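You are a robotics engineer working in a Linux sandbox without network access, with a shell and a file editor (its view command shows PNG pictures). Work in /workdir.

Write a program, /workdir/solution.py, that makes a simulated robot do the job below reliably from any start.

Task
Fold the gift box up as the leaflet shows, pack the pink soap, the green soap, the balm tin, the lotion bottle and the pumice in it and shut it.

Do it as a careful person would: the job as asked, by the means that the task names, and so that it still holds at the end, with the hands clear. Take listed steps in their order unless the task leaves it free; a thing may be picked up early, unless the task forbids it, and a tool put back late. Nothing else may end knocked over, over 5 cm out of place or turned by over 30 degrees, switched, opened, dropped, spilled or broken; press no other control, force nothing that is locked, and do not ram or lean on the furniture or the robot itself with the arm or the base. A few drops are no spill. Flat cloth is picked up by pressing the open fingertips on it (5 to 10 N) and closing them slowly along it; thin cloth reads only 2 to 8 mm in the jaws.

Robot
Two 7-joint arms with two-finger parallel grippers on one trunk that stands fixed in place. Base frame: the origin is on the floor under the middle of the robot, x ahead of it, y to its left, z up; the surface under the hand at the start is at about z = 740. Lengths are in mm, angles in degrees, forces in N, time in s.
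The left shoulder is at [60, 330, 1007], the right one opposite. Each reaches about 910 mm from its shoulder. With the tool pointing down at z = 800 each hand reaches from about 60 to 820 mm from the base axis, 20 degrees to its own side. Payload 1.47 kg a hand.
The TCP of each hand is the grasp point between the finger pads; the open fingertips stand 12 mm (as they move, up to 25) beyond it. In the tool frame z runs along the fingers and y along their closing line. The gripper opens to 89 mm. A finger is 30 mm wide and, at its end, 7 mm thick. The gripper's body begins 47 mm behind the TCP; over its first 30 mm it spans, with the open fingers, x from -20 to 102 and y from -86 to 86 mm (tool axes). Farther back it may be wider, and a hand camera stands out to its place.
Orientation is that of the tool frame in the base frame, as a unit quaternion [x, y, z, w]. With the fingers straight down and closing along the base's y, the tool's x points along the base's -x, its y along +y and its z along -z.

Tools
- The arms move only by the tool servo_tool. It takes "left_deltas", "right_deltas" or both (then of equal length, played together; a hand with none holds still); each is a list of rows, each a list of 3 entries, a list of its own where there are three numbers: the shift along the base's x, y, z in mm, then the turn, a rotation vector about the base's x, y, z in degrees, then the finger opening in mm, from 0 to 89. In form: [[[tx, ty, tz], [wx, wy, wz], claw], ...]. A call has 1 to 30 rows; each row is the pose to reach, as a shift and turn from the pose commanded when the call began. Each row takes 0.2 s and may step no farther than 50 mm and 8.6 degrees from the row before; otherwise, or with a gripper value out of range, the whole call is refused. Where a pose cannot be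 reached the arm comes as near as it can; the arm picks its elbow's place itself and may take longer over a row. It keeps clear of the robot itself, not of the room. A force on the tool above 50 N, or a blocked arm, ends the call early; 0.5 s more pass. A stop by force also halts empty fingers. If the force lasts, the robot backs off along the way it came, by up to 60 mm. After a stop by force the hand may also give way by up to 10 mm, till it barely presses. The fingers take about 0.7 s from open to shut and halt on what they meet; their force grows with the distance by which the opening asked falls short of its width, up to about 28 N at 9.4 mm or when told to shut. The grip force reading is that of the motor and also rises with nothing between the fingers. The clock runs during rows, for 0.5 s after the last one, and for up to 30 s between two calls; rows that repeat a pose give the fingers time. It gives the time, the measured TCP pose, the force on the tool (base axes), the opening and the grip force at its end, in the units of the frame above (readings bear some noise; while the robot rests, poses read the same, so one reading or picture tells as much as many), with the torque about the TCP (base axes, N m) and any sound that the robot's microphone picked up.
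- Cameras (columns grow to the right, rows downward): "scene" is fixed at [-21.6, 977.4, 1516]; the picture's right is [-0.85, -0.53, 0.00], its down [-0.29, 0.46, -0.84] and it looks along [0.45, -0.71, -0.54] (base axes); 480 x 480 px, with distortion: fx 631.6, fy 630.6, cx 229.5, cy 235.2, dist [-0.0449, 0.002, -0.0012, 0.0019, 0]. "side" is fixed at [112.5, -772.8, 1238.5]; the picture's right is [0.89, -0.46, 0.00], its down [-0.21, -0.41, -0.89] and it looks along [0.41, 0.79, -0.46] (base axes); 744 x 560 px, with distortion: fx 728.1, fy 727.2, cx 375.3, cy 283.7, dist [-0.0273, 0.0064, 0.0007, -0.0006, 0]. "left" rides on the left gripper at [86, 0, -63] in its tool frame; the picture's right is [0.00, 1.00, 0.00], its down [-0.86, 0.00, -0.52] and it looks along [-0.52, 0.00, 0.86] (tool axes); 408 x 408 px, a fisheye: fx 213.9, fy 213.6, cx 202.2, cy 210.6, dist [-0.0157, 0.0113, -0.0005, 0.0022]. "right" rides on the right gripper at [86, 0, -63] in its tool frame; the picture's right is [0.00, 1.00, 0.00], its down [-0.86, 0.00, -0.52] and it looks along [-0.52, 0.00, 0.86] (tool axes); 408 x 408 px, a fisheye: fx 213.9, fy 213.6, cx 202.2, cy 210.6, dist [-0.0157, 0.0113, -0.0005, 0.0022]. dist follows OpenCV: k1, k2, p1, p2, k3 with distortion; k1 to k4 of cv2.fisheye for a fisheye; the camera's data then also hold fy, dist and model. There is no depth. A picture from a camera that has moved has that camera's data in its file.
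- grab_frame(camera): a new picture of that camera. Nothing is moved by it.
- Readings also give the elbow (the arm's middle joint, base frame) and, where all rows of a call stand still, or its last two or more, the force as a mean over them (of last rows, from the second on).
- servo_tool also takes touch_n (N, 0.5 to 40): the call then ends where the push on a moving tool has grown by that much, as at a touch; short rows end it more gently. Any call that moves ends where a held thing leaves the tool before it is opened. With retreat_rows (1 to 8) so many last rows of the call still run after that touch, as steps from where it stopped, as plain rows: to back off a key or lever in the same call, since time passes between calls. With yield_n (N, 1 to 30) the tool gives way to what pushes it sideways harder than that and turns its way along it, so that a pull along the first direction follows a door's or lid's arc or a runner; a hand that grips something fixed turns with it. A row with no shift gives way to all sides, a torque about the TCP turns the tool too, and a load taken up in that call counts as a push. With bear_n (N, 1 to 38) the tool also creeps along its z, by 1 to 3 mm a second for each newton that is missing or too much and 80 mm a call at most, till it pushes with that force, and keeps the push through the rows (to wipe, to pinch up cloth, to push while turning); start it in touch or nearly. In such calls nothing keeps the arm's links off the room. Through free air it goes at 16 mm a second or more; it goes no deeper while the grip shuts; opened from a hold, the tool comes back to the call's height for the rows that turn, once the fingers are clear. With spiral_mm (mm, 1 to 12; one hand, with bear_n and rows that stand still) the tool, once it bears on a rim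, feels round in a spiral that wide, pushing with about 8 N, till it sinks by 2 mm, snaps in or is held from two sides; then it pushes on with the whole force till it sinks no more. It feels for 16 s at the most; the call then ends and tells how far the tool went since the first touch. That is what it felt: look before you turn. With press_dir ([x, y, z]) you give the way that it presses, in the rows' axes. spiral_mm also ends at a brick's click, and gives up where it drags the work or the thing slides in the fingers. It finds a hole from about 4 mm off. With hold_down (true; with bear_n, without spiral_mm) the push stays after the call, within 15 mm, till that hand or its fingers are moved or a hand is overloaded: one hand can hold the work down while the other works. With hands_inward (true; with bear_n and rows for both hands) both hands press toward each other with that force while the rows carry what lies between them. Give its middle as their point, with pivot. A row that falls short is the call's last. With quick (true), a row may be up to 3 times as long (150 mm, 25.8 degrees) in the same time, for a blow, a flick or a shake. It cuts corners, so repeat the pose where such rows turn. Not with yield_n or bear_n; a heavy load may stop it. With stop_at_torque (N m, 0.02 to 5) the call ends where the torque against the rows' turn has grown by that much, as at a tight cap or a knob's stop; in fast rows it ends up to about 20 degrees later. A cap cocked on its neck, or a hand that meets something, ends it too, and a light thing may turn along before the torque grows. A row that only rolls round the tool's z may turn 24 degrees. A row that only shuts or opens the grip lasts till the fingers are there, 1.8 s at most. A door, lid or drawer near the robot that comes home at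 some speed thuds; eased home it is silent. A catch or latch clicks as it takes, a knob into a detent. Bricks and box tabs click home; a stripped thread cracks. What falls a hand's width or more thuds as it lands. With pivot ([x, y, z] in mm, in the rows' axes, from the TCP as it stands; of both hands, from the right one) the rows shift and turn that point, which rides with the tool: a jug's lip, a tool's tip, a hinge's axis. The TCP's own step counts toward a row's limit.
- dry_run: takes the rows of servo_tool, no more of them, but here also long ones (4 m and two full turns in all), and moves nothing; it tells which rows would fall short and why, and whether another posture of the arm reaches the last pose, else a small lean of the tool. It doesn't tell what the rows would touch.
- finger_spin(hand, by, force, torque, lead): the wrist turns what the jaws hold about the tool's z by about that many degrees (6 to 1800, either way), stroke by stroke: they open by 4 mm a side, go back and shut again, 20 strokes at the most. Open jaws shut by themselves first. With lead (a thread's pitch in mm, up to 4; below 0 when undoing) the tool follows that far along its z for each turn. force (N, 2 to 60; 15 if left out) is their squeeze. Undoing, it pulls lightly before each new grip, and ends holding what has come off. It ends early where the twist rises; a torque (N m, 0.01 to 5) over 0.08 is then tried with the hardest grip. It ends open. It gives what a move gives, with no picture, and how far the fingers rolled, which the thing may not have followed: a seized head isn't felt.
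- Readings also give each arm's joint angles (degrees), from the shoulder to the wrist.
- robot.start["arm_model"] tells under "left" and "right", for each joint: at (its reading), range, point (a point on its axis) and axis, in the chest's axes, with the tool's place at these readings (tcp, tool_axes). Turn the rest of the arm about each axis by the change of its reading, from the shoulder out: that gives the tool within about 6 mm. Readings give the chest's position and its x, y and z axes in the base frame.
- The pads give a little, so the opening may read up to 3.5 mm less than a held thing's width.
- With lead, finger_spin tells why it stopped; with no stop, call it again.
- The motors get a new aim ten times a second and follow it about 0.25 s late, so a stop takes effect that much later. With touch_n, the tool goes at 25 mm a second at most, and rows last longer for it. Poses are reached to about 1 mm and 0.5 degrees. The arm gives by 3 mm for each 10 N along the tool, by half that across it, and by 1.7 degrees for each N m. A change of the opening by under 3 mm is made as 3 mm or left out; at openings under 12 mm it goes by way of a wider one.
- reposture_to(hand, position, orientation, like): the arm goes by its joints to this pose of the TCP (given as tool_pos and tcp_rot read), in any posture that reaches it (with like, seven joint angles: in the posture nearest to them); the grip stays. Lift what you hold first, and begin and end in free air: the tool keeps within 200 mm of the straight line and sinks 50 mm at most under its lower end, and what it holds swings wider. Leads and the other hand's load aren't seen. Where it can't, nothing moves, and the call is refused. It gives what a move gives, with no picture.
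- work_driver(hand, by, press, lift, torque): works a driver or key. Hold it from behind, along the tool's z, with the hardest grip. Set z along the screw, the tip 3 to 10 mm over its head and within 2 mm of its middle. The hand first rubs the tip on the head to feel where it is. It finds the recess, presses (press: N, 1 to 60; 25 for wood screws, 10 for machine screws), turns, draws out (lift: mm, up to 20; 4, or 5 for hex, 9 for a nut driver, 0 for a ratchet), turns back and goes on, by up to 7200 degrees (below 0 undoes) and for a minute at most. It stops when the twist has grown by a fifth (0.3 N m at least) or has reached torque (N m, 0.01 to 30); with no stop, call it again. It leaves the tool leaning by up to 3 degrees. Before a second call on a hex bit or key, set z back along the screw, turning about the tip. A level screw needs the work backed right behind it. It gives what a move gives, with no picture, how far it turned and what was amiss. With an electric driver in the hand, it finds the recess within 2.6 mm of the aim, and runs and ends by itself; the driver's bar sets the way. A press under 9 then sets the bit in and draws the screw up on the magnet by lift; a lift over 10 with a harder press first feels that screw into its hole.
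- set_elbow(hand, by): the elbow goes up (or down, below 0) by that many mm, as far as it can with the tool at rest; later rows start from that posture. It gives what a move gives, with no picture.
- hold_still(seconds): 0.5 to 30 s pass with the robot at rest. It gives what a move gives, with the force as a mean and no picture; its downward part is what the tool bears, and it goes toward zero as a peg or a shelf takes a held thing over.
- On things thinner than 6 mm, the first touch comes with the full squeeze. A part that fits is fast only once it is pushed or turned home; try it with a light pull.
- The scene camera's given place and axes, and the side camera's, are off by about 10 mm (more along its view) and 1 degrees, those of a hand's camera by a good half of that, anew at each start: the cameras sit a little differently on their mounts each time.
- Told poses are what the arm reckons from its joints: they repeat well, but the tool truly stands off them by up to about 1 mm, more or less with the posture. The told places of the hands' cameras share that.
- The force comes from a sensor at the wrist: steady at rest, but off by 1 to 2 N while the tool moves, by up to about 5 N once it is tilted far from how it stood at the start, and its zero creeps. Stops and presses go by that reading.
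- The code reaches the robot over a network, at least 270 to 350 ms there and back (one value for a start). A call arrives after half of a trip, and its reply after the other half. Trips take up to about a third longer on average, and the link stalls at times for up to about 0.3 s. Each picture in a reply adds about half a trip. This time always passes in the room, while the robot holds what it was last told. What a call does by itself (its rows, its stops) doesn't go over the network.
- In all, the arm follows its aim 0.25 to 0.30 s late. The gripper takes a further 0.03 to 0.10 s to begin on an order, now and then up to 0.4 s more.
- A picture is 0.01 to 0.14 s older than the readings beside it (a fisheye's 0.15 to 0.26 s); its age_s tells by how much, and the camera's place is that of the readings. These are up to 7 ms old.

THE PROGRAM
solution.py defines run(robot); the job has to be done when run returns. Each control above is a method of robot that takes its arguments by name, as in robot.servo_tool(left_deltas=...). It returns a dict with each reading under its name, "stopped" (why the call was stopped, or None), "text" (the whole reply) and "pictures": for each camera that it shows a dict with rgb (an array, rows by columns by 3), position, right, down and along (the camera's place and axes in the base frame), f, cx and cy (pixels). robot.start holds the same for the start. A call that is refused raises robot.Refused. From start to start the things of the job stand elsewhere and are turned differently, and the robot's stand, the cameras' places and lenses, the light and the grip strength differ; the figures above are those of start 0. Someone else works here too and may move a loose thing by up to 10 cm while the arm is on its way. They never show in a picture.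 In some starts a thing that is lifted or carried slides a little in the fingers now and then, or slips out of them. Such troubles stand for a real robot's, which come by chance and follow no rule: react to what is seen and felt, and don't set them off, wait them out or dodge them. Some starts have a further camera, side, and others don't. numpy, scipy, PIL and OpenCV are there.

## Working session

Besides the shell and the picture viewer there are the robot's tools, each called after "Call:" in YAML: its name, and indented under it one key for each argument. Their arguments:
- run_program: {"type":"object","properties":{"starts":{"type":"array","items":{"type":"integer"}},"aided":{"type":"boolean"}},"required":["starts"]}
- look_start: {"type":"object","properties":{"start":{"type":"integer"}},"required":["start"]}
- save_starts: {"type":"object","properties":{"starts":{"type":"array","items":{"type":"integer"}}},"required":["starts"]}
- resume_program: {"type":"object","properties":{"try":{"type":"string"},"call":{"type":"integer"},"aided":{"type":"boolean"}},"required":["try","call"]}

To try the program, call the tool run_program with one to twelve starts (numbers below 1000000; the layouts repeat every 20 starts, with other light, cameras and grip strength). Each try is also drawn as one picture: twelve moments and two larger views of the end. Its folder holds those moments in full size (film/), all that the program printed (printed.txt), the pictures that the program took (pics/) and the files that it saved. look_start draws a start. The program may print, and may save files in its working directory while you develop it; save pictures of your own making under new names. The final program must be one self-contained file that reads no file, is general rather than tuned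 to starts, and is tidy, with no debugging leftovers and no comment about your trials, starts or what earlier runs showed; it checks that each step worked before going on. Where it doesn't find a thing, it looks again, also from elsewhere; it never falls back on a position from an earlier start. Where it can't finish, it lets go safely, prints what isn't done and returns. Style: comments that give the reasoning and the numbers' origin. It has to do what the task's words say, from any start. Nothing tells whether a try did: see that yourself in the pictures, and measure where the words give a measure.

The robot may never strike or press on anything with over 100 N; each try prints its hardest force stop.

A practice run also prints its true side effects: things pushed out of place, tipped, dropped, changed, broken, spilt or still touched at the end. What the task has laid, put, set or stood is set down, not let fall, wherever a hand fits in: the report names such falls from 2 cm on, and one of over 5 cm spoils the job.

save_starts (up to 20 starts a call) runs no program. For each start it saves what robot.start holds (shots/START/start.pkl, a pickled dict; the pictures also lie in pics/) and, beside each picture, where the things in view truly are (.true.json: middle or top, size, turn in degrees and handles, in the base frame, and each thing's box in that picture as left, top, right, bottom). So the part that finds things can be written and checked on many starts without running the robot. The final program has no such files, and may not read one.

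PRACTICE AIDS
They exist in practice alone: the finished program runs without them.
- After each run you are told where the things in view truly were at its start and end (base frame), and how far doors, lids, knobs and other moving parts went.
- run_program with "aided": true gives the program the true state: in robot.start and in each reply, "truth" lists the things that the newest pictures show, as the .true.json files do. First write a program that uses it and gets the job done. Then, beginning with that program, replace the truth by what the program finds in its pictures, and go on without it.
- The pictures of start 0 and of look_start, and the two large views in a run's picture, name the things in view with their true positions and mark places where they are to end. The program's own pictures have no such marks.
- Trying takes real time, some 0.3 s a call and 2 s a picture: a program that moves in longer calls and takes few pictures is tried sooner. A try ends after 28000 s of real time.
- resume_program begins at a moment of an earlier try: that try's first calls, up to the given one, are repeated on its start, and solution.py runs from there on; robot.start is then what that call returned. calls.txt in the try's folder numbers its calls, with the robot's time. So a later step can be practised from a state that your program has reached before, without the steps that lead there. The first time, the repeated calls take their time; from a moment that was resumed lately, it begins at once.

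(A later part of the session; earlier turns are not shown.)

View /workdir/m_scene.png

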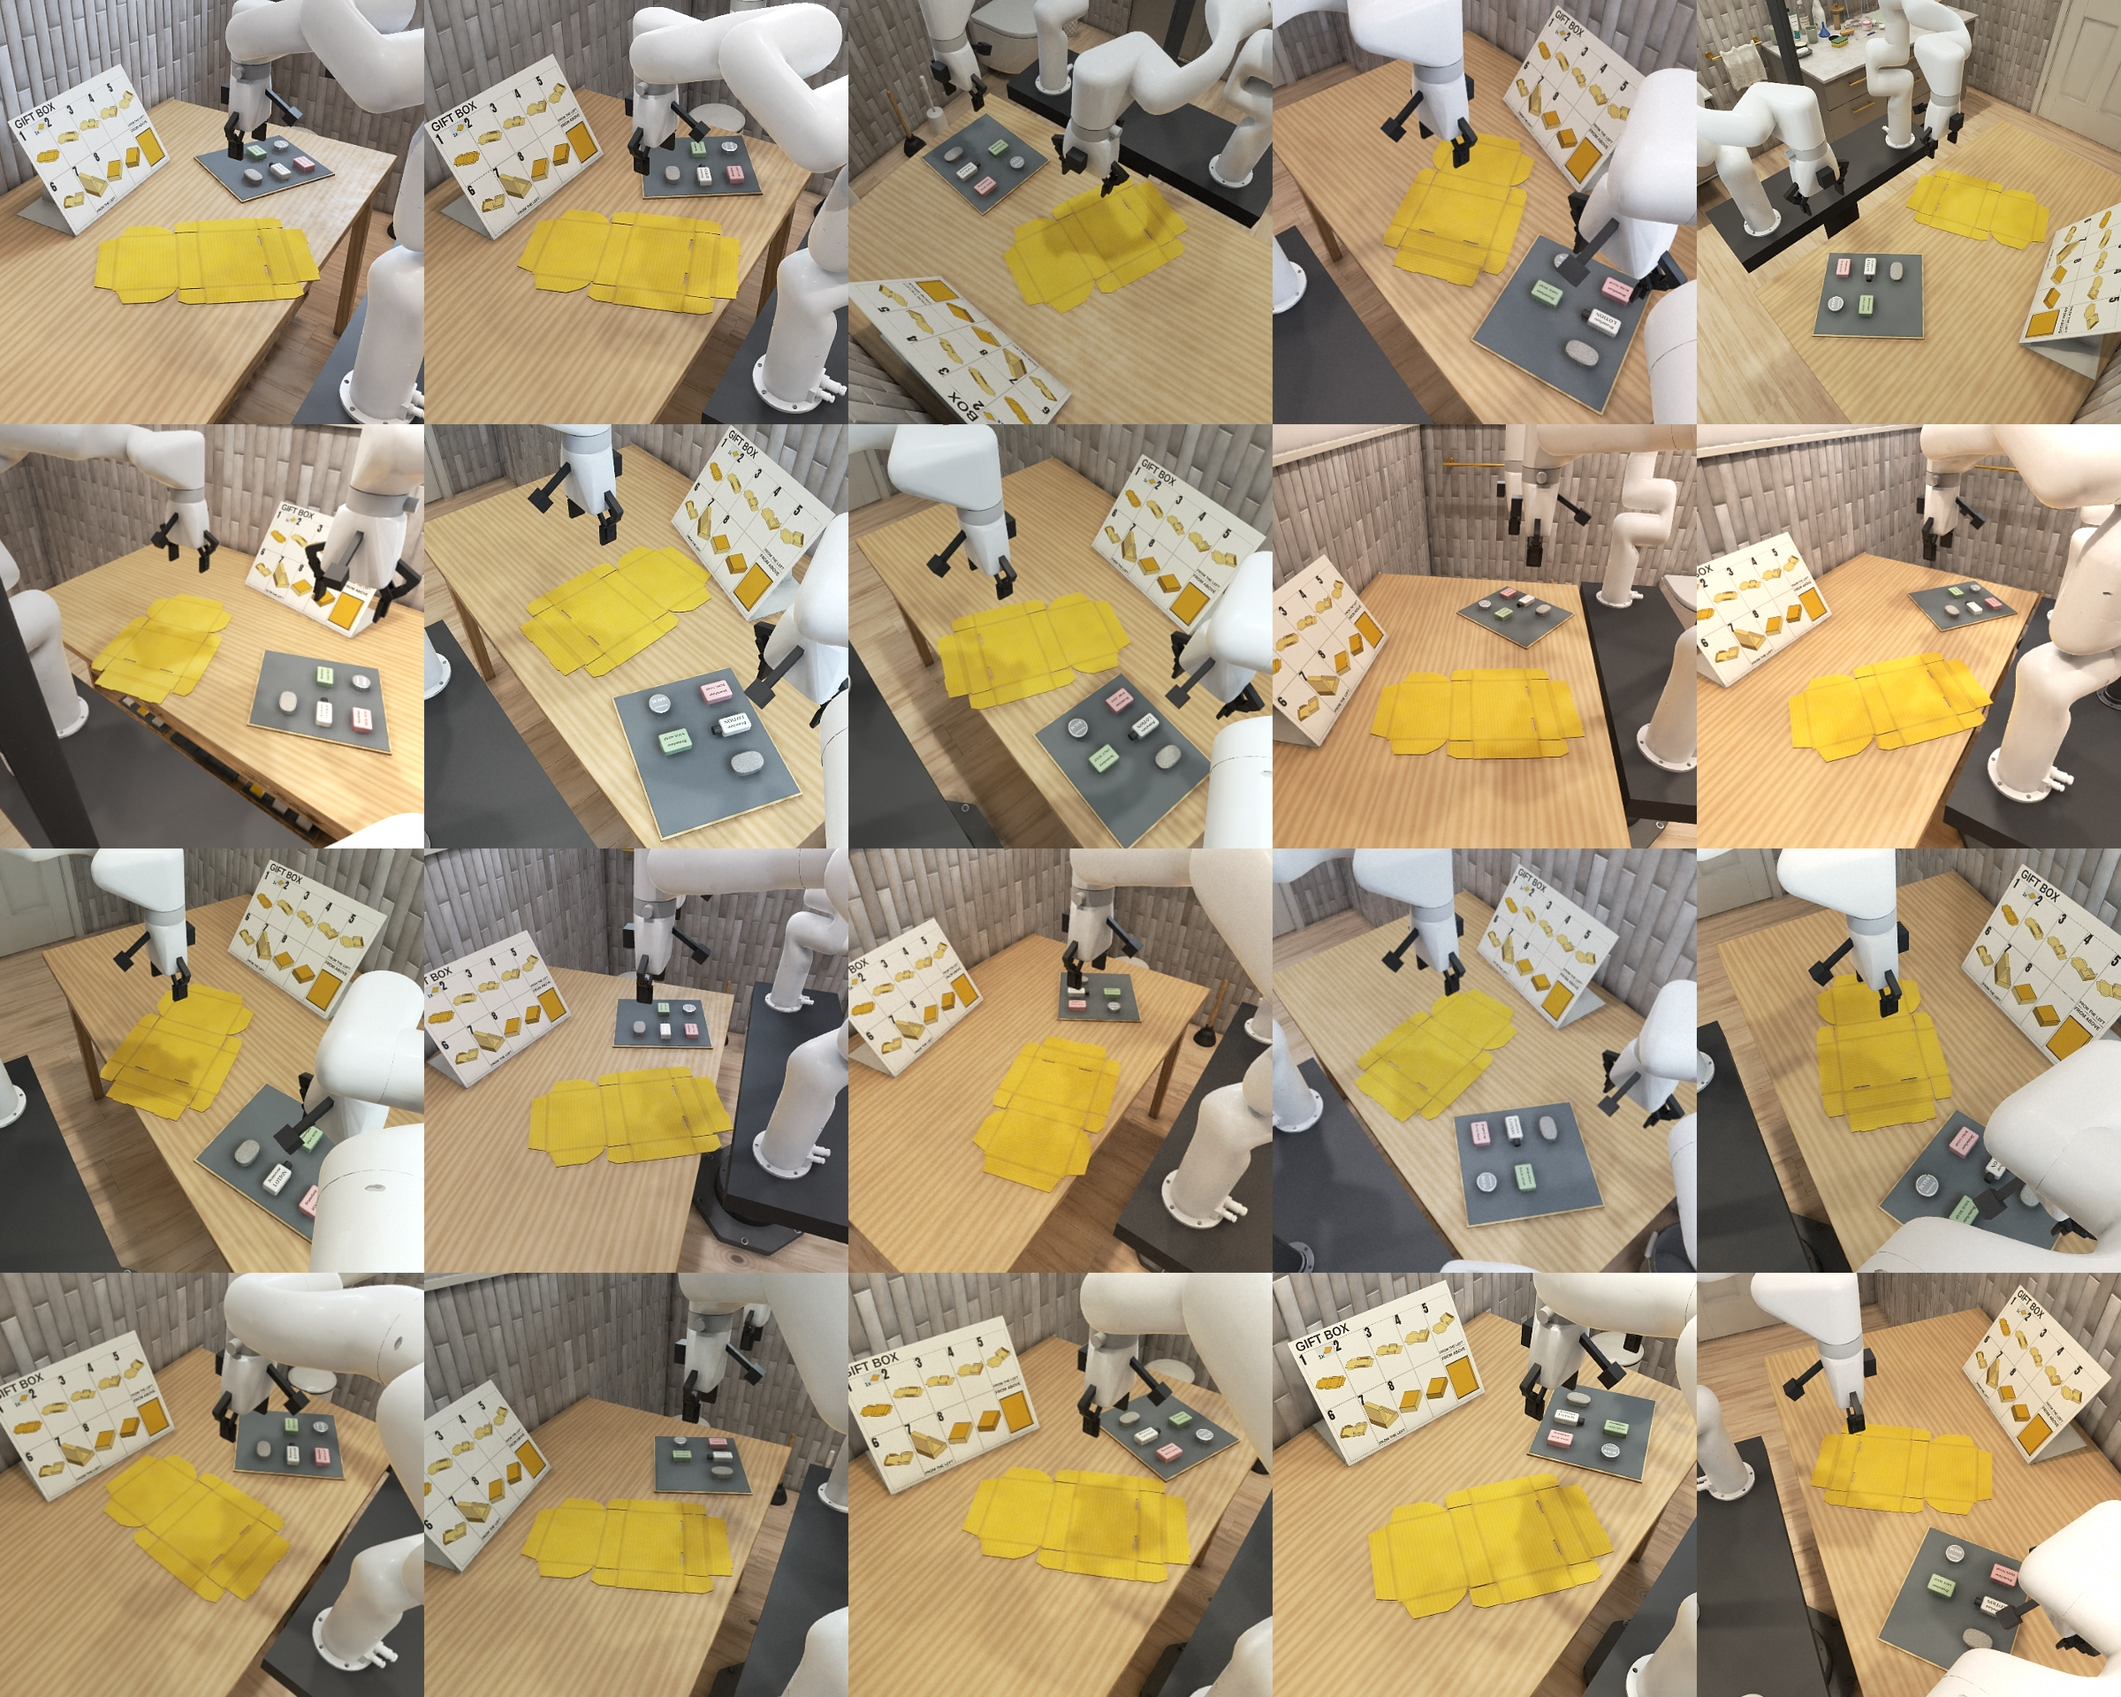

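View /workdir/m_left.png

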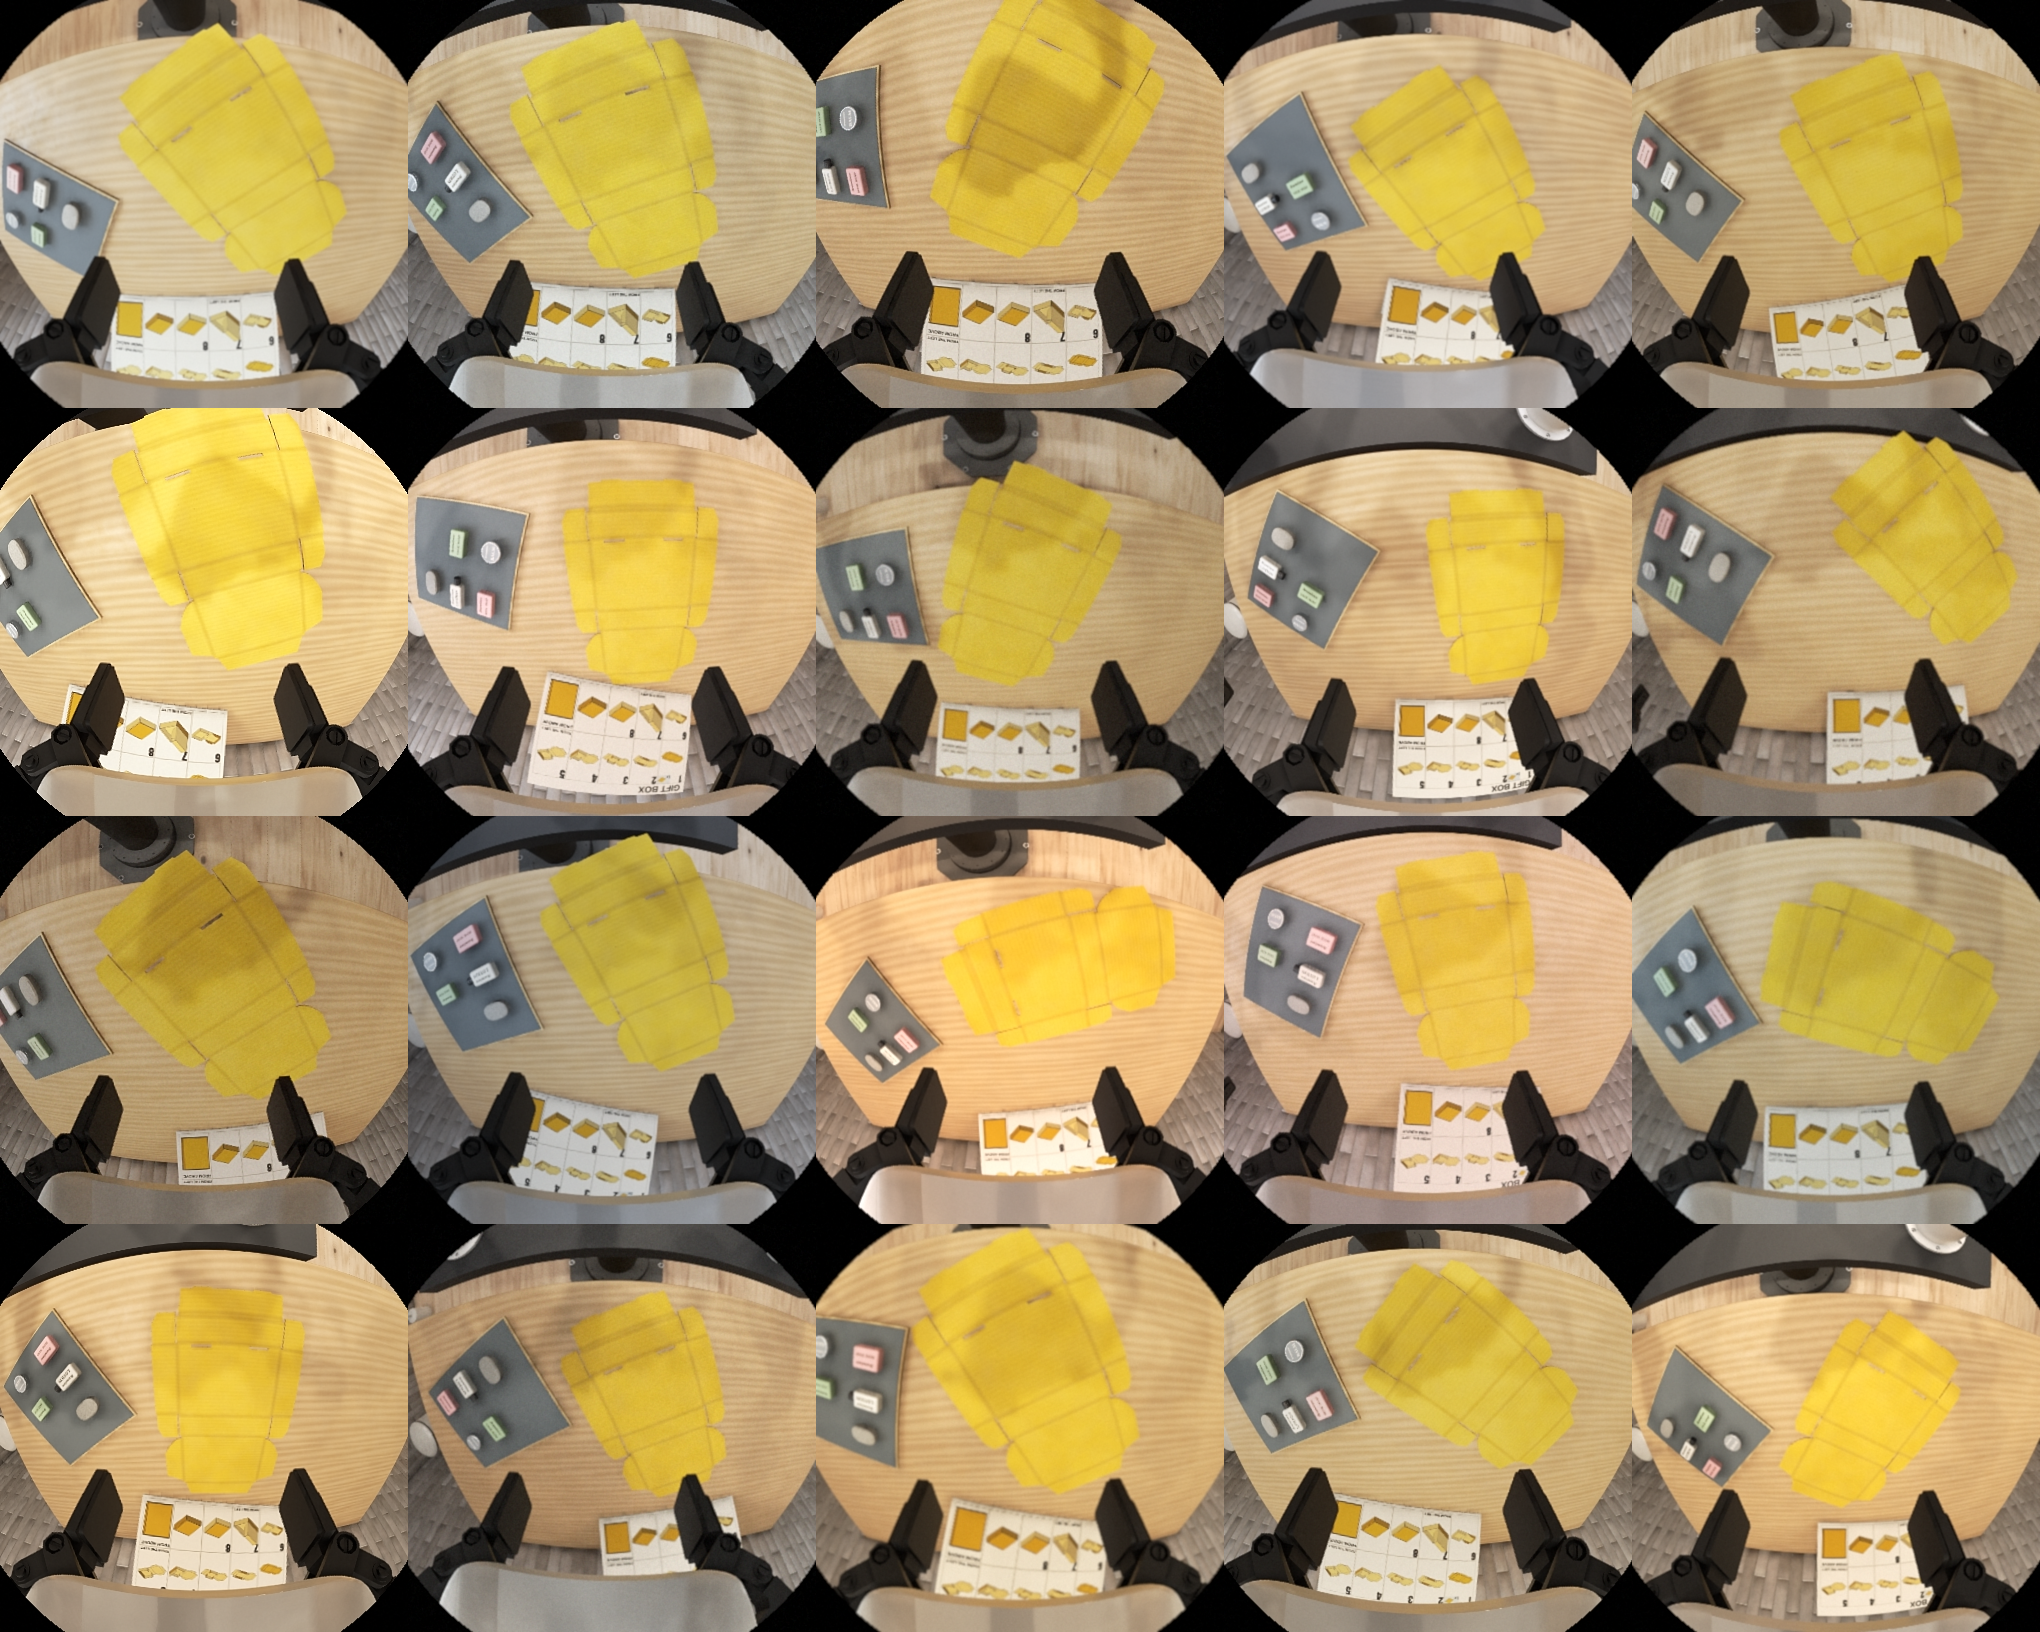

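```bash
cd /workdir; python3 - <<'E'
from PIL import Image
W=Image.new('RGB',(744*2,560*2))
for k,i in enumerate([3,7,13,12]):
    W.paste(Image.open(f'/workdir/shots/{i}/pics/000_side.png').resize((744,560)),(744*(k%2),560*(k//2)))
W.save('/workdir/m_side.png')
E
```

```text
(no output)
```

View /workdir/m_side.png

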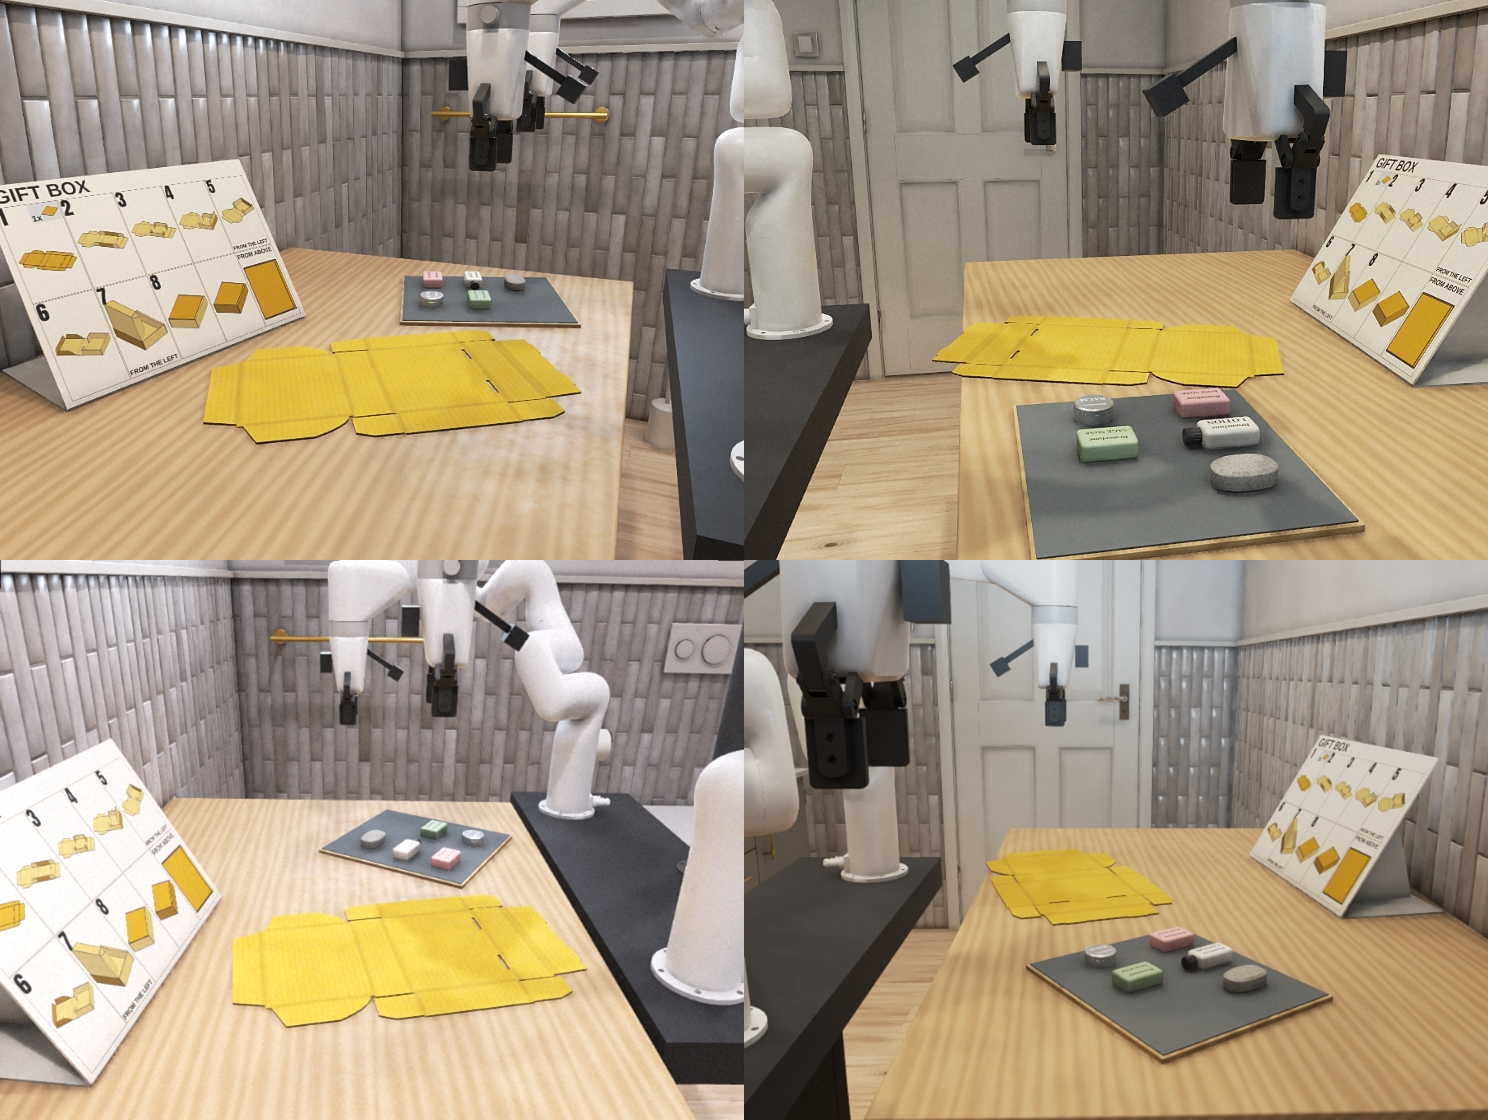

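```bash
mkdir -p /workdir/dev; cd /workdir/dev; cat > cam.py <<'E'
import numpy as np, cv2, json, pickle
from PIL import Image
def project(c, P):
    P=np.asarray(P,float); sh=P.shape[:-1]; P=P.reshape(-1,3)-np.asarray(c['position'])
    x=P@np.asarray(c['right']); y=P@np.asarray(c['down']); z=P@np.asarray(c['along'])
    d=c.get('dist',[0]*5)
    if c.get('model')=='fisheye':
        r=np.hypot(x,y)+1e-12; t=np.arctan2(r,z); t2=t*t
        td=t*(1+t2*(d[0]+t2*(d[1]+t2*(d[2]+t2*d[3]))))
        u=x/r*td; v=y/r*td
    else:
        a=x/z;b=y/z;r2=a*a+b*b;k=1+r2*(d[0]+r2*(d[1]+r2*d[4]))
        u=a*k+2*d[2]*a*b+d[3]*(r2+2*a*a); v=b*k+d[2]*(r2+2*b*b)+2*d[3]*a*b
    return np.stack([c['f']*u+c['cx'],c.get('fy',c['f'])*v+c['cy']],-1).reshape(sh+(2,))
def rays(c,uv):
    uv=np.asarray(uv,float).reshape(-1,2)
    u=(uv[:,0]-c['cx'])/c['f']; v=(uv[:,1]-c['cy'])/c.get('fy',c['f']); d=c['dist']
    if c['model']=='fisheye':
        td=np.hypot(u,v)+1e-12; t=td.copy()
        for _ in range(20):
            t2=t*t; t=td/(1+t2*(d[0]+t2*(d[1]+t2*(d[2]+t2*d[3]))))
        L=np.stack([u/td*np.sin(t),v/td*np.sin(t),np.cos(t)],1)
    else:
        q=cv2.undistortPoints(np.stack([u,v],1)[:,None],np.eye(3),np.array(d,float))[:,0]
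        L=np.c_[q,np.ones(len(q))]; L/=np.linalg.norm(L,axis=1)[:,None]
    return L@np.array([c['right'],c['down'],c['along']])
def onplane(c,uv,z):
    r=rays(c,uv); p=np.asarray(c['position']); return p+r*((z-p[2])/r[:,2])[:,None]
def load(png):
    c=json.load(open(png[:-4]+'.json')); c['rgb']=np.array(Image.open(png).convert('RGB')); return c
def warp(c,origin,ex,ey,w,h,s):
    u,v=np.meshgrid(np.arange(w),np.arange(h))
    P=np.asarray(origin)+u[...,None]/s*np.asarray(ex)+v[...,None]/s*np.asarray(ey)
    q=project(c,P).astype(np.float32)
    return cv2.remap(c['rgb'],q[...,0],q[...,1],cv2.INTER_CUBIC)
E
python3 - <<'E'
from cam import *
c=load('/workdir/shots/0/pics/000_scene.png')
print(onplane(c,[(85,265),(191,183)],740))
s=load('/workdir/shots/0/pics/000_side.png')
print(onplane(s,[(447,207),(632,285)],740))
def tri(a,ua,b,ub):
    ra=rays(a,[ua])[0]; rb=rays(b,[ub])[0]
    t=np.linalg.lstsq(np.c_[ra,-rb],np.array(b['position'])-a['position'],rcond=None)[0]
    return a['position']+t[0]*ra
print(tri(c,(134,73),s,(735,102)))
E
```

```text
[[ 815.57465672  224.59861256  740.        ]
 [ 837.21673667 -195.02343857  740.        ]]
[[815.40130408 297.45317978 740.        ]
 [890.99558925 -97.02283557 740.        ]]
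[ 962.51345729 -150.90945934 1023.38701552]
```

```bash
cd /workdir/dev; cat > base0.py <<'E'
import numpy as np, math, json
from scipy.spatial.transform import Rotation as Rot
def rv(axis,deg):
    a=np.asarray(axis,float); return Rot.from_rotvec(a/np.linalg.norm(a)*math.radians(deg)).as_matrix()
DOWN=np.diag([-1.,1.,-1.])
class Rig:
    def __init__(s,robot):
        s.r=robot; s.last=robot.start; s.cmd={}; s.claw={}
        for h in('left','right'):
            s.cmd[h]=s.pose(h); s.claw[h]=min(89,max(0,robot.start[h+'_width']))
    def pose(s,h):
        return np.array(s.last[h+'_tool_pos'],float),Rot.from_quat(s.last[h+'_tcp_rot']).as_matrix()
    def rows(s,h,p,R,claw,step=40,ang=8):
        p0,R0=s.cmd[h]; d=np.asarray(p)-p0; w=Rot.from_matrix(R@R0.T).as_rotvec(degrees=True)
        n=max(1,math.ceil(np.linalg.norm(d)/step),math.ceil(np.linalg.norm(w)/ang))
        return d,w,n
    def go(s,h,p=None,R=None,claw=None,step=40,ang=8,**kw):
        p=s.cmd[h][0] if p is None else np.asarray(p,float); R=s.cmd[h][1] if R is None else R
        claw=s.claw[h] if claw is None else claw
        while True:
            d,w,n=s.rows(h,p,R,claw,step,ang); m=min(n,30)
            rows=[[(d*i/n).tolist(),(w*i/n).tolist(),float(claw)] for i in range(1,m+1)]
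            s.last=s.r.servo_tool(**{h+'_deltas':rows},**kw); s.claw[h]=claw
            s.cmd[h]=(s.cmd[h][0]+d*m/n,Rot.from_rotvec(w*m/n,degrees=True).as_matrix()@s.cmd[h][1])
            if s.last['stopped']:
                s.cmd[h]=s.pose(h); break
            if m==n: break
        return s.last
    def say(s,tag,h):
        L=s.last; p,R=s.pose(h)
        print(tag,h,'t',L['time'],'p',p,'err',np.round(p-s.cmd[h][0],1),round(np.degrees(Rot.from_matrix(R@s.cmd[h][1].T).magnitude()),1),'F',L[h+'_contact_force'],'w',L[h+'_width'],L[h+'_gripper_force'],L['stopped'])
E
cat > e1.py <<'E'
CAM=np.array([86,0,-63.])
def run(robot):
    g=Rig(robot)
    r=g.go('right',[350,-420,1040]); print(r['text']); print(r.keys(), list(r['pictures']))
    n=np.array([-0.88,0,0.47]); up=np.array([0.47,0,0.88])
    R=rv([0,1,0],-25)@DOWN
    for v in (205,95):
        for y in (200,120,40,-40):
            c=np.array([845,y,740])+up*v+n*165+up*0
            g.go('left',c-R@CAM,R); g.say('look','left')
            robot.grab_frame(camera='left')
    g.go('left',[500,100,1000],DOWN)
    R=rv([0,1,0],31)@DOWN
    for c in ([453,130,960],[400,90,900],[600,240,940],[530,190,1040]):
        g.go('left',np.array(c)-R@CAM,R); g.say('look','left')
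        r=robot.grab_frame(camera='left')
    print(r['text']); print(r.get('truth'))
E
cat base0.py e1.py > ../solution.py
```

```text
(no output)
```

Call:
run_program:
  starts: [0]
  aided: true

```text
start 0: the program ran to its end; ended at 33 s after 26 calls; force stops 0; side effects: none; picture: runs/002_start0/film.png
truly, at the start (base frame, mm): gift box middle [453.0, 130.0, 741.0], turned -54.0 degrees; pink soap middle [478.0, -309.0, 759.0], turned -30.0 degrees; gift box inside top [454.0, 131.0, 743.0], turned -54.0 degrees; green soap middle [622.0, -300.0, 759.0], turned -30.0 degrees; balm tin middle [579.0, -373.0, 758.0], turned -30.0 degrees; lotion bottle middle [522.0, -242.0, 759.0], turned -30.0 degrees; pumice middle [566.0, -176.0, 759.0], turned -30.0 degrees; gift box right side middle [525.0, 33.0, 741.0], turned to 0.0 degrees (shut 90.0, open 0.0); gift box front wall middle [374.0, 72.0, 741.0], turned to -0.0 degrees (shut 90.0, open 0.0); gift box right front ear middle [444.0, -26.0, 741.0], turned to -0.0 degrees (shut 90.0, open 0.0); gift box wall top middle [352.0, 55.0, 741.0], turned to -0.0 degrees (shut 90.0, open 0.0); gift box inner wall middle [330.0, 39.0, 741.0], turned to -0.0 degrees (shut 90.0, open 0.0); gift box back wall middle [532.0, 188.0, 741.0], turned to -0.0 degrees (shut 90.0, open 0.0); gift box right back ear middle [603.0, 91.0, 741.0], turned to 0.0 degrees (shut 90.0, open 0.0); gift box left side middle [381.0, 227.0, 741.0], turned to 0.0 degrees (shut 90.0, open 0.0); gift box left front ear middle [301.0, 168.0, 741.0], turned to -0.0 degrees (shut 90.0, open 0.0)
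truly, at the end (base frame, mm): gift box middle [453.0, 130.0, 741.0], turned -54.0 degrees; pink soap middle [478.0, -309.0, 759.0], turned -30.0 degrees; gift box inside top [454.0, 131.0, 743.0], turned -54.0 degrees; green soap middle [622.0, -300.0, 759.0], turned -30.0 degrees; balm tin middle [579.0, -373.0, 758.0], turned -30.0 degrees; lotion bottle middle [522.0, -242.0, 759.0], turned -30.0 degrees; pumice middle [566.0, -176.0, 759.0], turned -30.0 degrees; gift box left lid wing middle [544.0, 334.0, 741.0], turned to 0.0 degrees (shut 90.0, open 0.0); gift box left back ear middle [460.0, 285.0, 741.0], turned to 0.0 degrees (shut 90.0, open 0.0); gift box lid middle [607.0, 244.0, 741.0], turned to 0.0 degrees (shut 90.0, open 0.0); gift box left side middle [381.0, 227.0, 741.0], turned to 0.0 degrees (shut 90.0, open 0.0); gift box back wall middle [532.0, 188.0, 741.0], turned to -0.0 degrees (shut 90.0, open 0.0); gift box lid flap middle [678.0, 296.0, 741.0], turned to 0.0 degrees (shut 90.0, open 0.0); gift box left front ear middle [301.0, 168.0, 741.0], turned to -0.0 degrees (shut 90.0, open 0.0); gift box right lid wing middle [675.0, 157.0, 741.0], turned to 0.0 degrees (shut 90.0, open 0.0); gift box right back ear middle [603.0, 91.0, 741.0], turned to 0.0 degrees (shut 90.0, open 0.0)
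truly, parts that move: gift box right side turns from 90 (shut) to 0 (open) degrees: 0 at the start, 0 to 0 on the way, 0 at the end; gift box front wall turns from 90 (shut) to 0 (open) degrees: -0 at the start, -0 to -0 on the way, -0 at the end; gift box right front ear turns from 90 (shut) to 0 (open) degrees: -0 at the start, -0 to -0 on the way, -0 at the end; gift box wall top turns from 90 (shut) to 0 (open) degrees: -0 at the start, -0 to -0 on the way, -0 at the end; gift box inner wall turns from 90 (shut) to 0 (open) degrees: -0 at the start, -0 to -0 on the way, -0 at the end; gift box back wall turns from 90 (shut) to 0 (open) degrees: -0 at the start, -0 to -0 on the way, -0 at the end; gift box right back ear turns from 90 (shut) to 0 (open) degrees: 0 at the start, 0 to 0 on the way, 0 at the end; gift box left side turns from 90 (shut) to 0 (open) degrees: 0 at the start, 0 to 0 on the way, 0 at the end
'gift box inside', 'top': [454.0, 131.0, 743.0], 'size': [166.0, 111.0], 'yaw': -54.0}, {'name': 'green soap', 'centre': [622.0, -300.0, 759.0], 'size': [56.0, 38.0, 20.0], 'yaw': -30.0, 'tilt': 0, 'foot_top_z': [749.0, 769.0]}, {'name': 'balm tin', 'centre': [579.0, -373.0, 758.0], 'size': [44.0, 44.0, 19.0], 'yaw': -30.0, 'tilt': 0, 'foot_top_z': [749.0, 768.0]}, {'name': 'lotion bottle', 'centre': [522.0, -242.0, 759.0], 'size': [74.0, 32.0, 21.0], 'yaw': -30.0, 'tilt': 0, 'foot_top_z': [749.0, 770.0]}, {'name': 'pumice', 'centre': [566.0, -176.0, 759.0], 'size': [61.0, 38.0, 20.0], 'yaw': -30.0, 'tilt': 0, 'foot_top_z': [749.0, 769.0]}, {'name': 'gift box left lid wing', 'centre': [544.0, 334.0, 741.0], 'handles': [[544.0, 352.0, 741.0]], 'moves': 'turns', 'axis': [0.8, 0.59, 0.0], 'pivot': [552.0, 318.0, 741.0], 'now': 0.0, 'shut_open': [90.0, 0.0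]}, {'name': 'gift box left back ear', 'centre': [460.0, 285.0, 741.0], 'handles': [[482.0, 289.0, 741.0]], 'moves': 'turns', 'axis': [0.59, -0.8, 0.0], 'pivot': [438.0, 270.0, 741.0], 'now': 0.0, 'shut_open': [90.0, 0.0]}, {'name': 'gift box lid', 'centre': [607.0, 244.0, 741.0], 'moves': 'turns', 'axis': [0.59, -0.8, 0.0], 'pivot': [551.0, 203.0, 741.0], 'now': 0.0, 'shut_open': [90.0, 0.0]}, {'name': 'gift box left side', 'centre': [381.0, 227.0, 741.0], 'moves': 'turns', 'axis': [0.8, 0.59, 0.0], 'pivot': [396.0, 208.0, 741.0], 'now': 0.0, 'shut_open': [90.0, 0.0]}, {'name': 'gift box back wall', 'centre': [532.0, 188.0, 741.0], 'moves': 'turns', 'axis': [0.59, -0.8, 0.0], 'pivot': [512.0, 174.0, 741.0], 'now': -0.0, 'shut_open': [90.0, 0.0]}, {'name': 'gift box lid flap', 'centre': [678.0, 296.0, 741.0], 'handles': [[688.0, 304.0, 741.0]], 'moves': 'turns', 'axis': [0.59, -0.8, 0.0], 'pivot': [662.0, 285.0, 741.0], 'now': 0.0, 'shut_open': [90.0, 0.0]}, {'name': 'gift box left front ear', 'centre': [301.0, 168.0, 741.0], 'handles': [[288.0, 146.0, 741.0]], 'moves': 'turns', 'axis': [-0.59, 0.8, 0.0], 'pivot': [324.0, 186.0, 741.0], 'now': -0.0, 'shut_open': [90.0, 0.0]}, {'name': 'gift box right lid wing', 'centre': [675.0, 157.0, 741.0], 'handles': [[692.0, 152.0, 741.0]], 'moves': 'turns', 'axis': [-0.8, -0.59, 0.0], 'pivot': [661.0, 170.0, 741.0], 'now': 0.0, 'shut_open': [90.0, 0.0]}, {'name': 'gift box right back ear', 'centre': [603.0, 91.0, 741.0], 'handles': [[617.0, 107.0, 741.0]], 'moves': 'turns', 'axis': [0.59, -0.8, 0.0], 'pivot': [582.0, 75.0, 741.0], 'now': 0.0, 'shut_open': [90.0, 0.0]}]
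```

```bash
cd /workdir/runs/002_start0; ls . pics film | head -80; cut -c1-400 printed.txt | head -60; cat calls.txt | head -8 | cut -c1-250
```

```text
.:
calls.txt
film
film.png
pics
printed.txt
solution.py

film:
00_0s.png
01_6s.png
02_6s.png
03_13s.png
04_13s.png
05_19s.png
06_19s.png
07_26s.png
08_26s.png
09_32s.png
10_32s.png
11_33s.png

pics:
000_left.json
000_left.png
000_right.json
000_right.png
000_scene.json
000_scene.png
000_side.json
000_side.png
003_left.json
003_left.png
006_left.json
006_left.png
008_left.json
008_left.png
010_left.json
010_left.png
013_left.json
013_left.png
015_left.json
015_left.png
017_left.json
017_left.png
020_left.json
020_left.png
024_left.json
024_left.png
026_left.json
026_left.png
028_left.json
028_left.png
031_left.json
031_left.png
time: 1.4
left_tool_pos: [456.4, 77.1, 999.6]
left_tcp_rot: [0.0, 1.0, 0.0, -0.001]
left_contact_force: [0.0, 0.1, -0.1]
left_torque: [-0.01, 0.01, -0.01]
left_width: 88.8
left_gripper_force: 0.1
left_joint angles: [28.5, -1.0, 4.0, 112.6, 0.1, 68.4, -147.5]
left_elbow: [100.1, 304.1, 1300.9]
right_tool_pos: [349.7, -419.7, 1039.9]
right_tcp_rot: [-0.001, 1.0, 0.002, 0.001]
right_contact_force: [0.3, -0.3, -0.1]
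right_torque: [0.05, 0.06, 0.01]
right_width: 88.8
right_gripper_force: 0.1
right_joint angles: [-64.3, -43.9, 33.3, 134.8, 22.7, 84.5, 138.6]
right_elbow: [11.9, -163.0, 1249.1]
right joints allow a turn about the tool's z of: [90.0, -360.0]
chest position: [-0.1, 0.3, 1006.9]
chest axes: [[1.0, 0.0, 0.0001], [0.0, 1.0, -0.0001], [-0.0001, 0.0001, 1.0]]
dict_keys(['stopped', 'text', 'time', 'left_tool_pos', 'left_tcp_rot', 'left_contact_force', 'left_torque', 'left_width', 'left_gripper_force', 'left_joint angles', 'left_elbow', 'right_tool_pos', 'right_tcp_rot', 'right_contact_force', 'right_torque', 'right_width', 'right_gripper_force', 'right_joint angles', 'right_elbow', "right joints allow a turn about the tool's z of", 'chest position', 'ch
look left t 4.6 p [827.4 181.  979.6] err [-73.3 -19.    2.4] 4.1 F [0.0, 0.2, 0.2] w 88.8 0.2 None
look left t 6.1 p [826.5 170.9 979.9] err [-74.2  50.9   2.7] 3.8 F [0.0, -0.1, 0.5] w 88.8 0.0 None
look left t 7.5 p [824.1 161.6 978.8] err [-76.6 121.6   1.6] 3.9 F [-0.1, 0.1, 0.6] w 88.8 0.1 None
look left t 9.1 p [821.9 151.7 978.2] err [-78.8 191.7   1. ] 3.8 F [0.1, 0.3, 0.0] w 88.8 0.1 None
look left t 12.8 p [771.3 390.6 881.5] err [-77.7 190.6   1.1] 3.8 F [-0.1, 0.2, 0.6] w 88.8 0.1 None
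look left t 15.3 p [770.2 311.8 881.6] err [-78.8 191.8   1.2] 3.8 F [-0.1, 0.2, 0.6] w 88.8 0.1 None
look left t 17.1 p [770.8 232.  882.3] err [-78.2 192.    1.9] 3.8 F [0.0, -0.4, 0.3] w 88.8 0.1 None
look left t 19.0 p [770.3 152.  881.7] err [-78.7 192.    1.3] 3.8 F [-0.3, -0.1, 0.7] w 88.8 0.1 None
look left t 25.5 p [415.7 323.  862.6] err [-78.6 193.    0.9] 4.0 F [-0.2, 0.1, -0.4] w 88.8 0.1 None
look left t 27.4 p [362.7 282.  803.4] err [-78.6 192.    1.7] 3.8 F [-0.3, -0.5, -0.5] w 88.8 0.1 None
look left t 30.1 p [562.7 431.5 843. ] err [-78.6 191.5   1.3] 3.8 F [-0.2, -0.5, -0.8] w 88.8 0.0 None
look left t 32.2 p [492.1 382.6 943.1] err [-79.2 192.6   1.4] 3.6 F [-0.5, -0.1, -0.8] w 88.8 0.0 None
taken
[{'name': 'gift box', 'centre': [453.0, 130.0, 741.0], 'size': [193.0, 148.0, 3.0], 'yaw': -54.0, 'tilt': 0, 'foot_top_z': [740.0, 743.0]}, {'name': 'pink soap', 'centre': [478.0, -309.0, 759.0], 'size': [56.0, 38.0, 20.0], 'yaw': -30.0, 'tilt': 0, 'foot_top_z': [749.0, 769.0]}, {'name': 'gift box inside', 'top': [454.0, 131.0, 743.0], 'size': [166.0, 111.0], 'yaw': -54.0}, {'name': 'green soap', 
1 1.4 s servo_tool
2 4.6 s servo_tool
3 4.9 s grab_frame
4 6.1 s servo_tool
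5 6.4 s grab_frame
6 7.5 s servo_tool
7 7.8 s grab_frame
8 9.1 s servo_tool
```

```bash
cd /workdir/runs/002_start0; python3 - <<'E'
from PIL import Image
import glob
fs=['003','010','013','015','017','020']
W=Image.new('RGB',(612*3,612*2))
for k,f in enumerate(fs):
    W.paste(Image.open(f'pics/{f}_left.png').rotate(180).resize((612,612),Image.LANCZOS),(612*(k%3),612*(k//3)))
W.save('/workdir/m.png')
E
```

```text
(no output)
```

View /workdir/m.png

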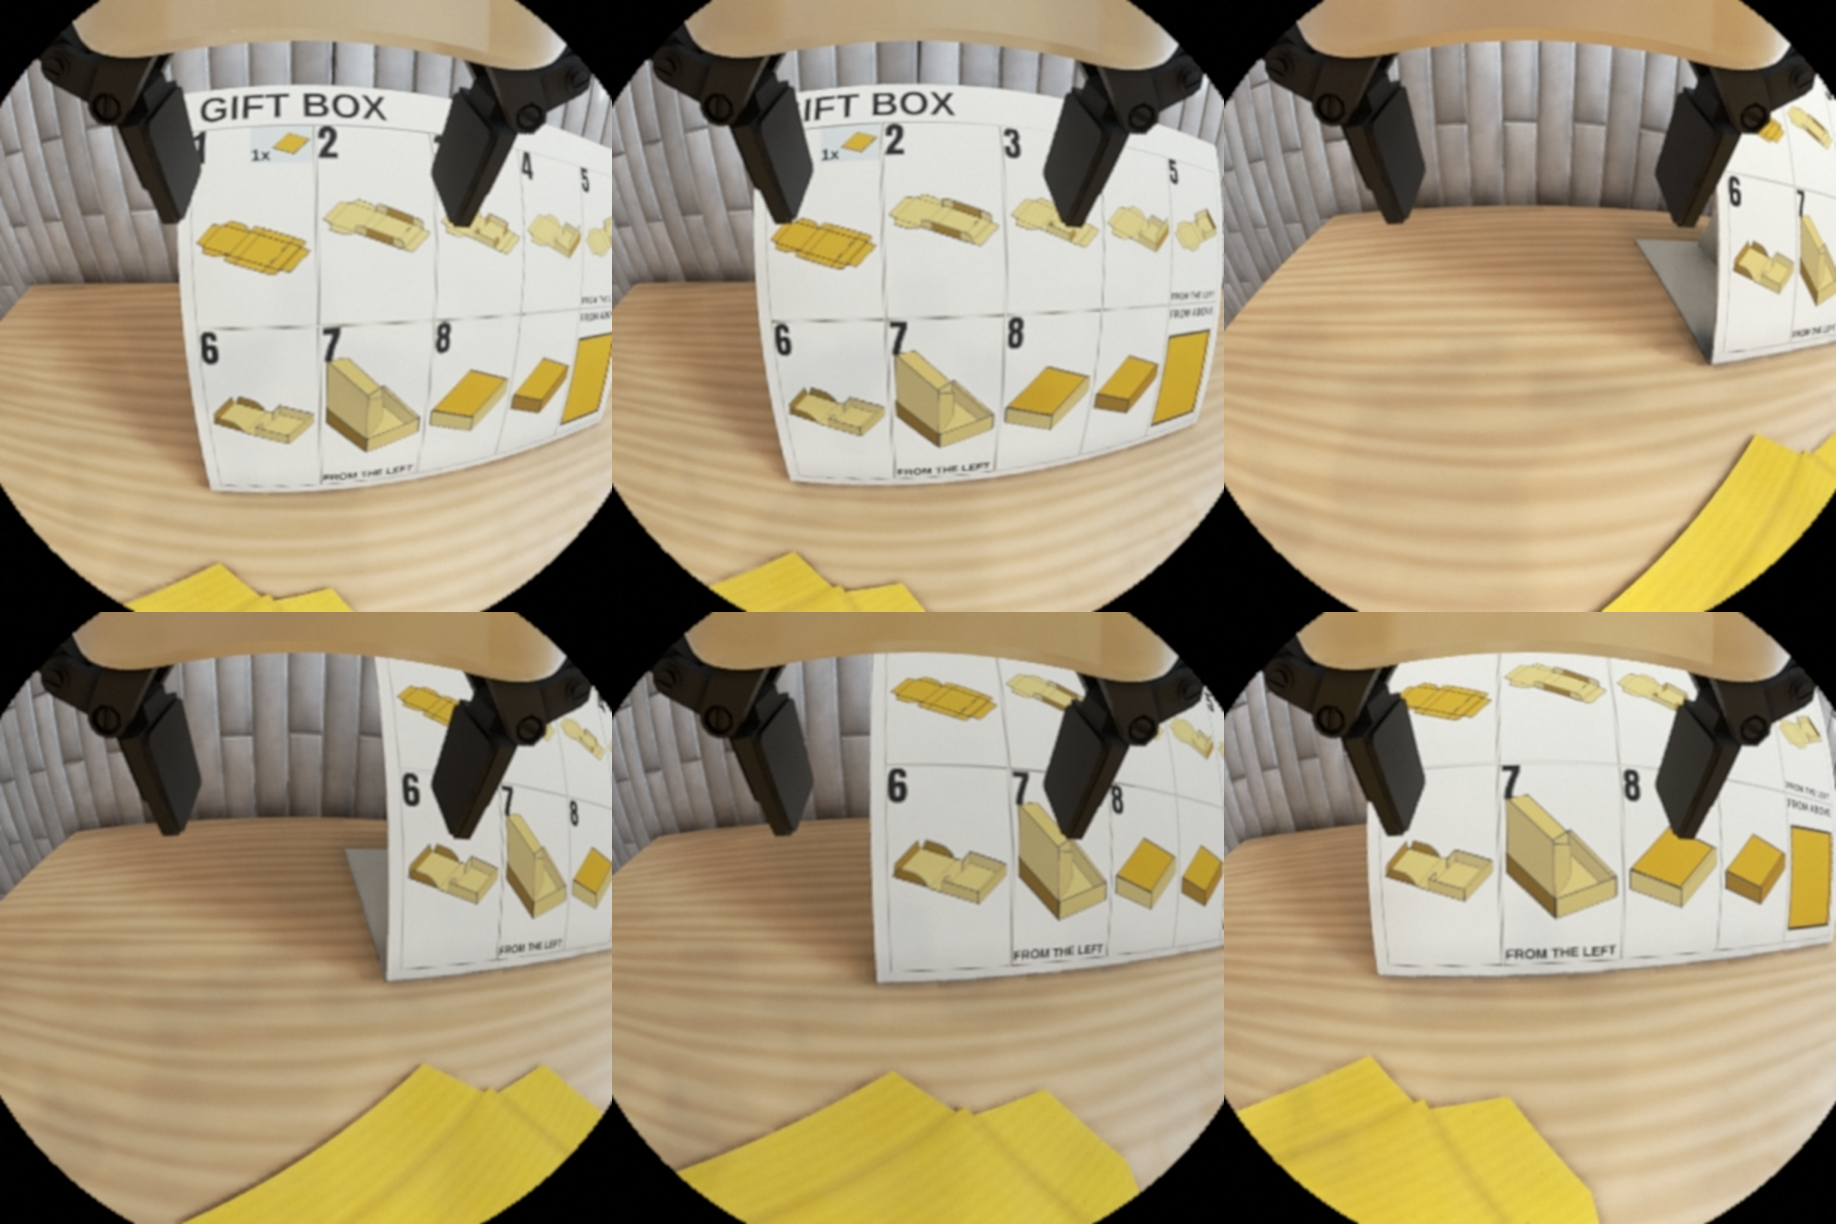

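```bash
cd /workdir/dev; python3 - <<'E'
from cam import *
c=load('/workdir/runs/002_start0/pics/020_left.png')
f=lambda u,v:(407-(u-1224)/1.5,407-(v-612)/1.5)
print(onplane(c,[f(1379,973),f(1835,942)],740))
E
sed -i "s/            if s.last\['stopped'\]:/            if s.last['stopped'] or np.linalg.norm(s.pose(h)[0]-s.cmd[h][0])>6:/" base0.py
cat > e1.py <<'E'
CAM=np.array([86,0,-63.])
def run(robot):
    g=Rig(robot)
    r=g.go('right',[350,-420,1040])
    n=np.array([-0.88,0,0.47]); up=np.array([0.47,0,0.88])
    R=rv([0,1,0],-55)@DOWN
    for v in (215,):
        for y in (200,120,40,-30):
            c=np.array([845,y,740])+up*v+n*150+up*-25
            r=g.go('left',c-R@CAM,R); g.say('look','left')
            robot.grab_frame(camera='left')
    print(r['text'])
    R=rv([0,1,0],-40)@DOWN
    for y in (40,120,200):
            c=np.array([845,y,740])+up*85+n*150
            r=g.go('left',c-R@CAM,R); g.say('look','left')
            robot.grab_frame(camera='left')
    g.go('left',[500,100,1000],DOWN)
    R=rv([0,1,0],25)@DOWN
    for c in ([453,130,960],[400,90,900],[600,240,940],[530,190,1040]):
        g.go('left',np.array(c)-R@CAM,R); g.say('look','left')
        r=robot.grab_frame(camera='left')
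E
cat base0.py e1.py > ../solution.py
```

```text
[[ 804.81060225  262.8971421   740.        ]
 [ 825.19575656 -172.08900345  740.        ]]
```

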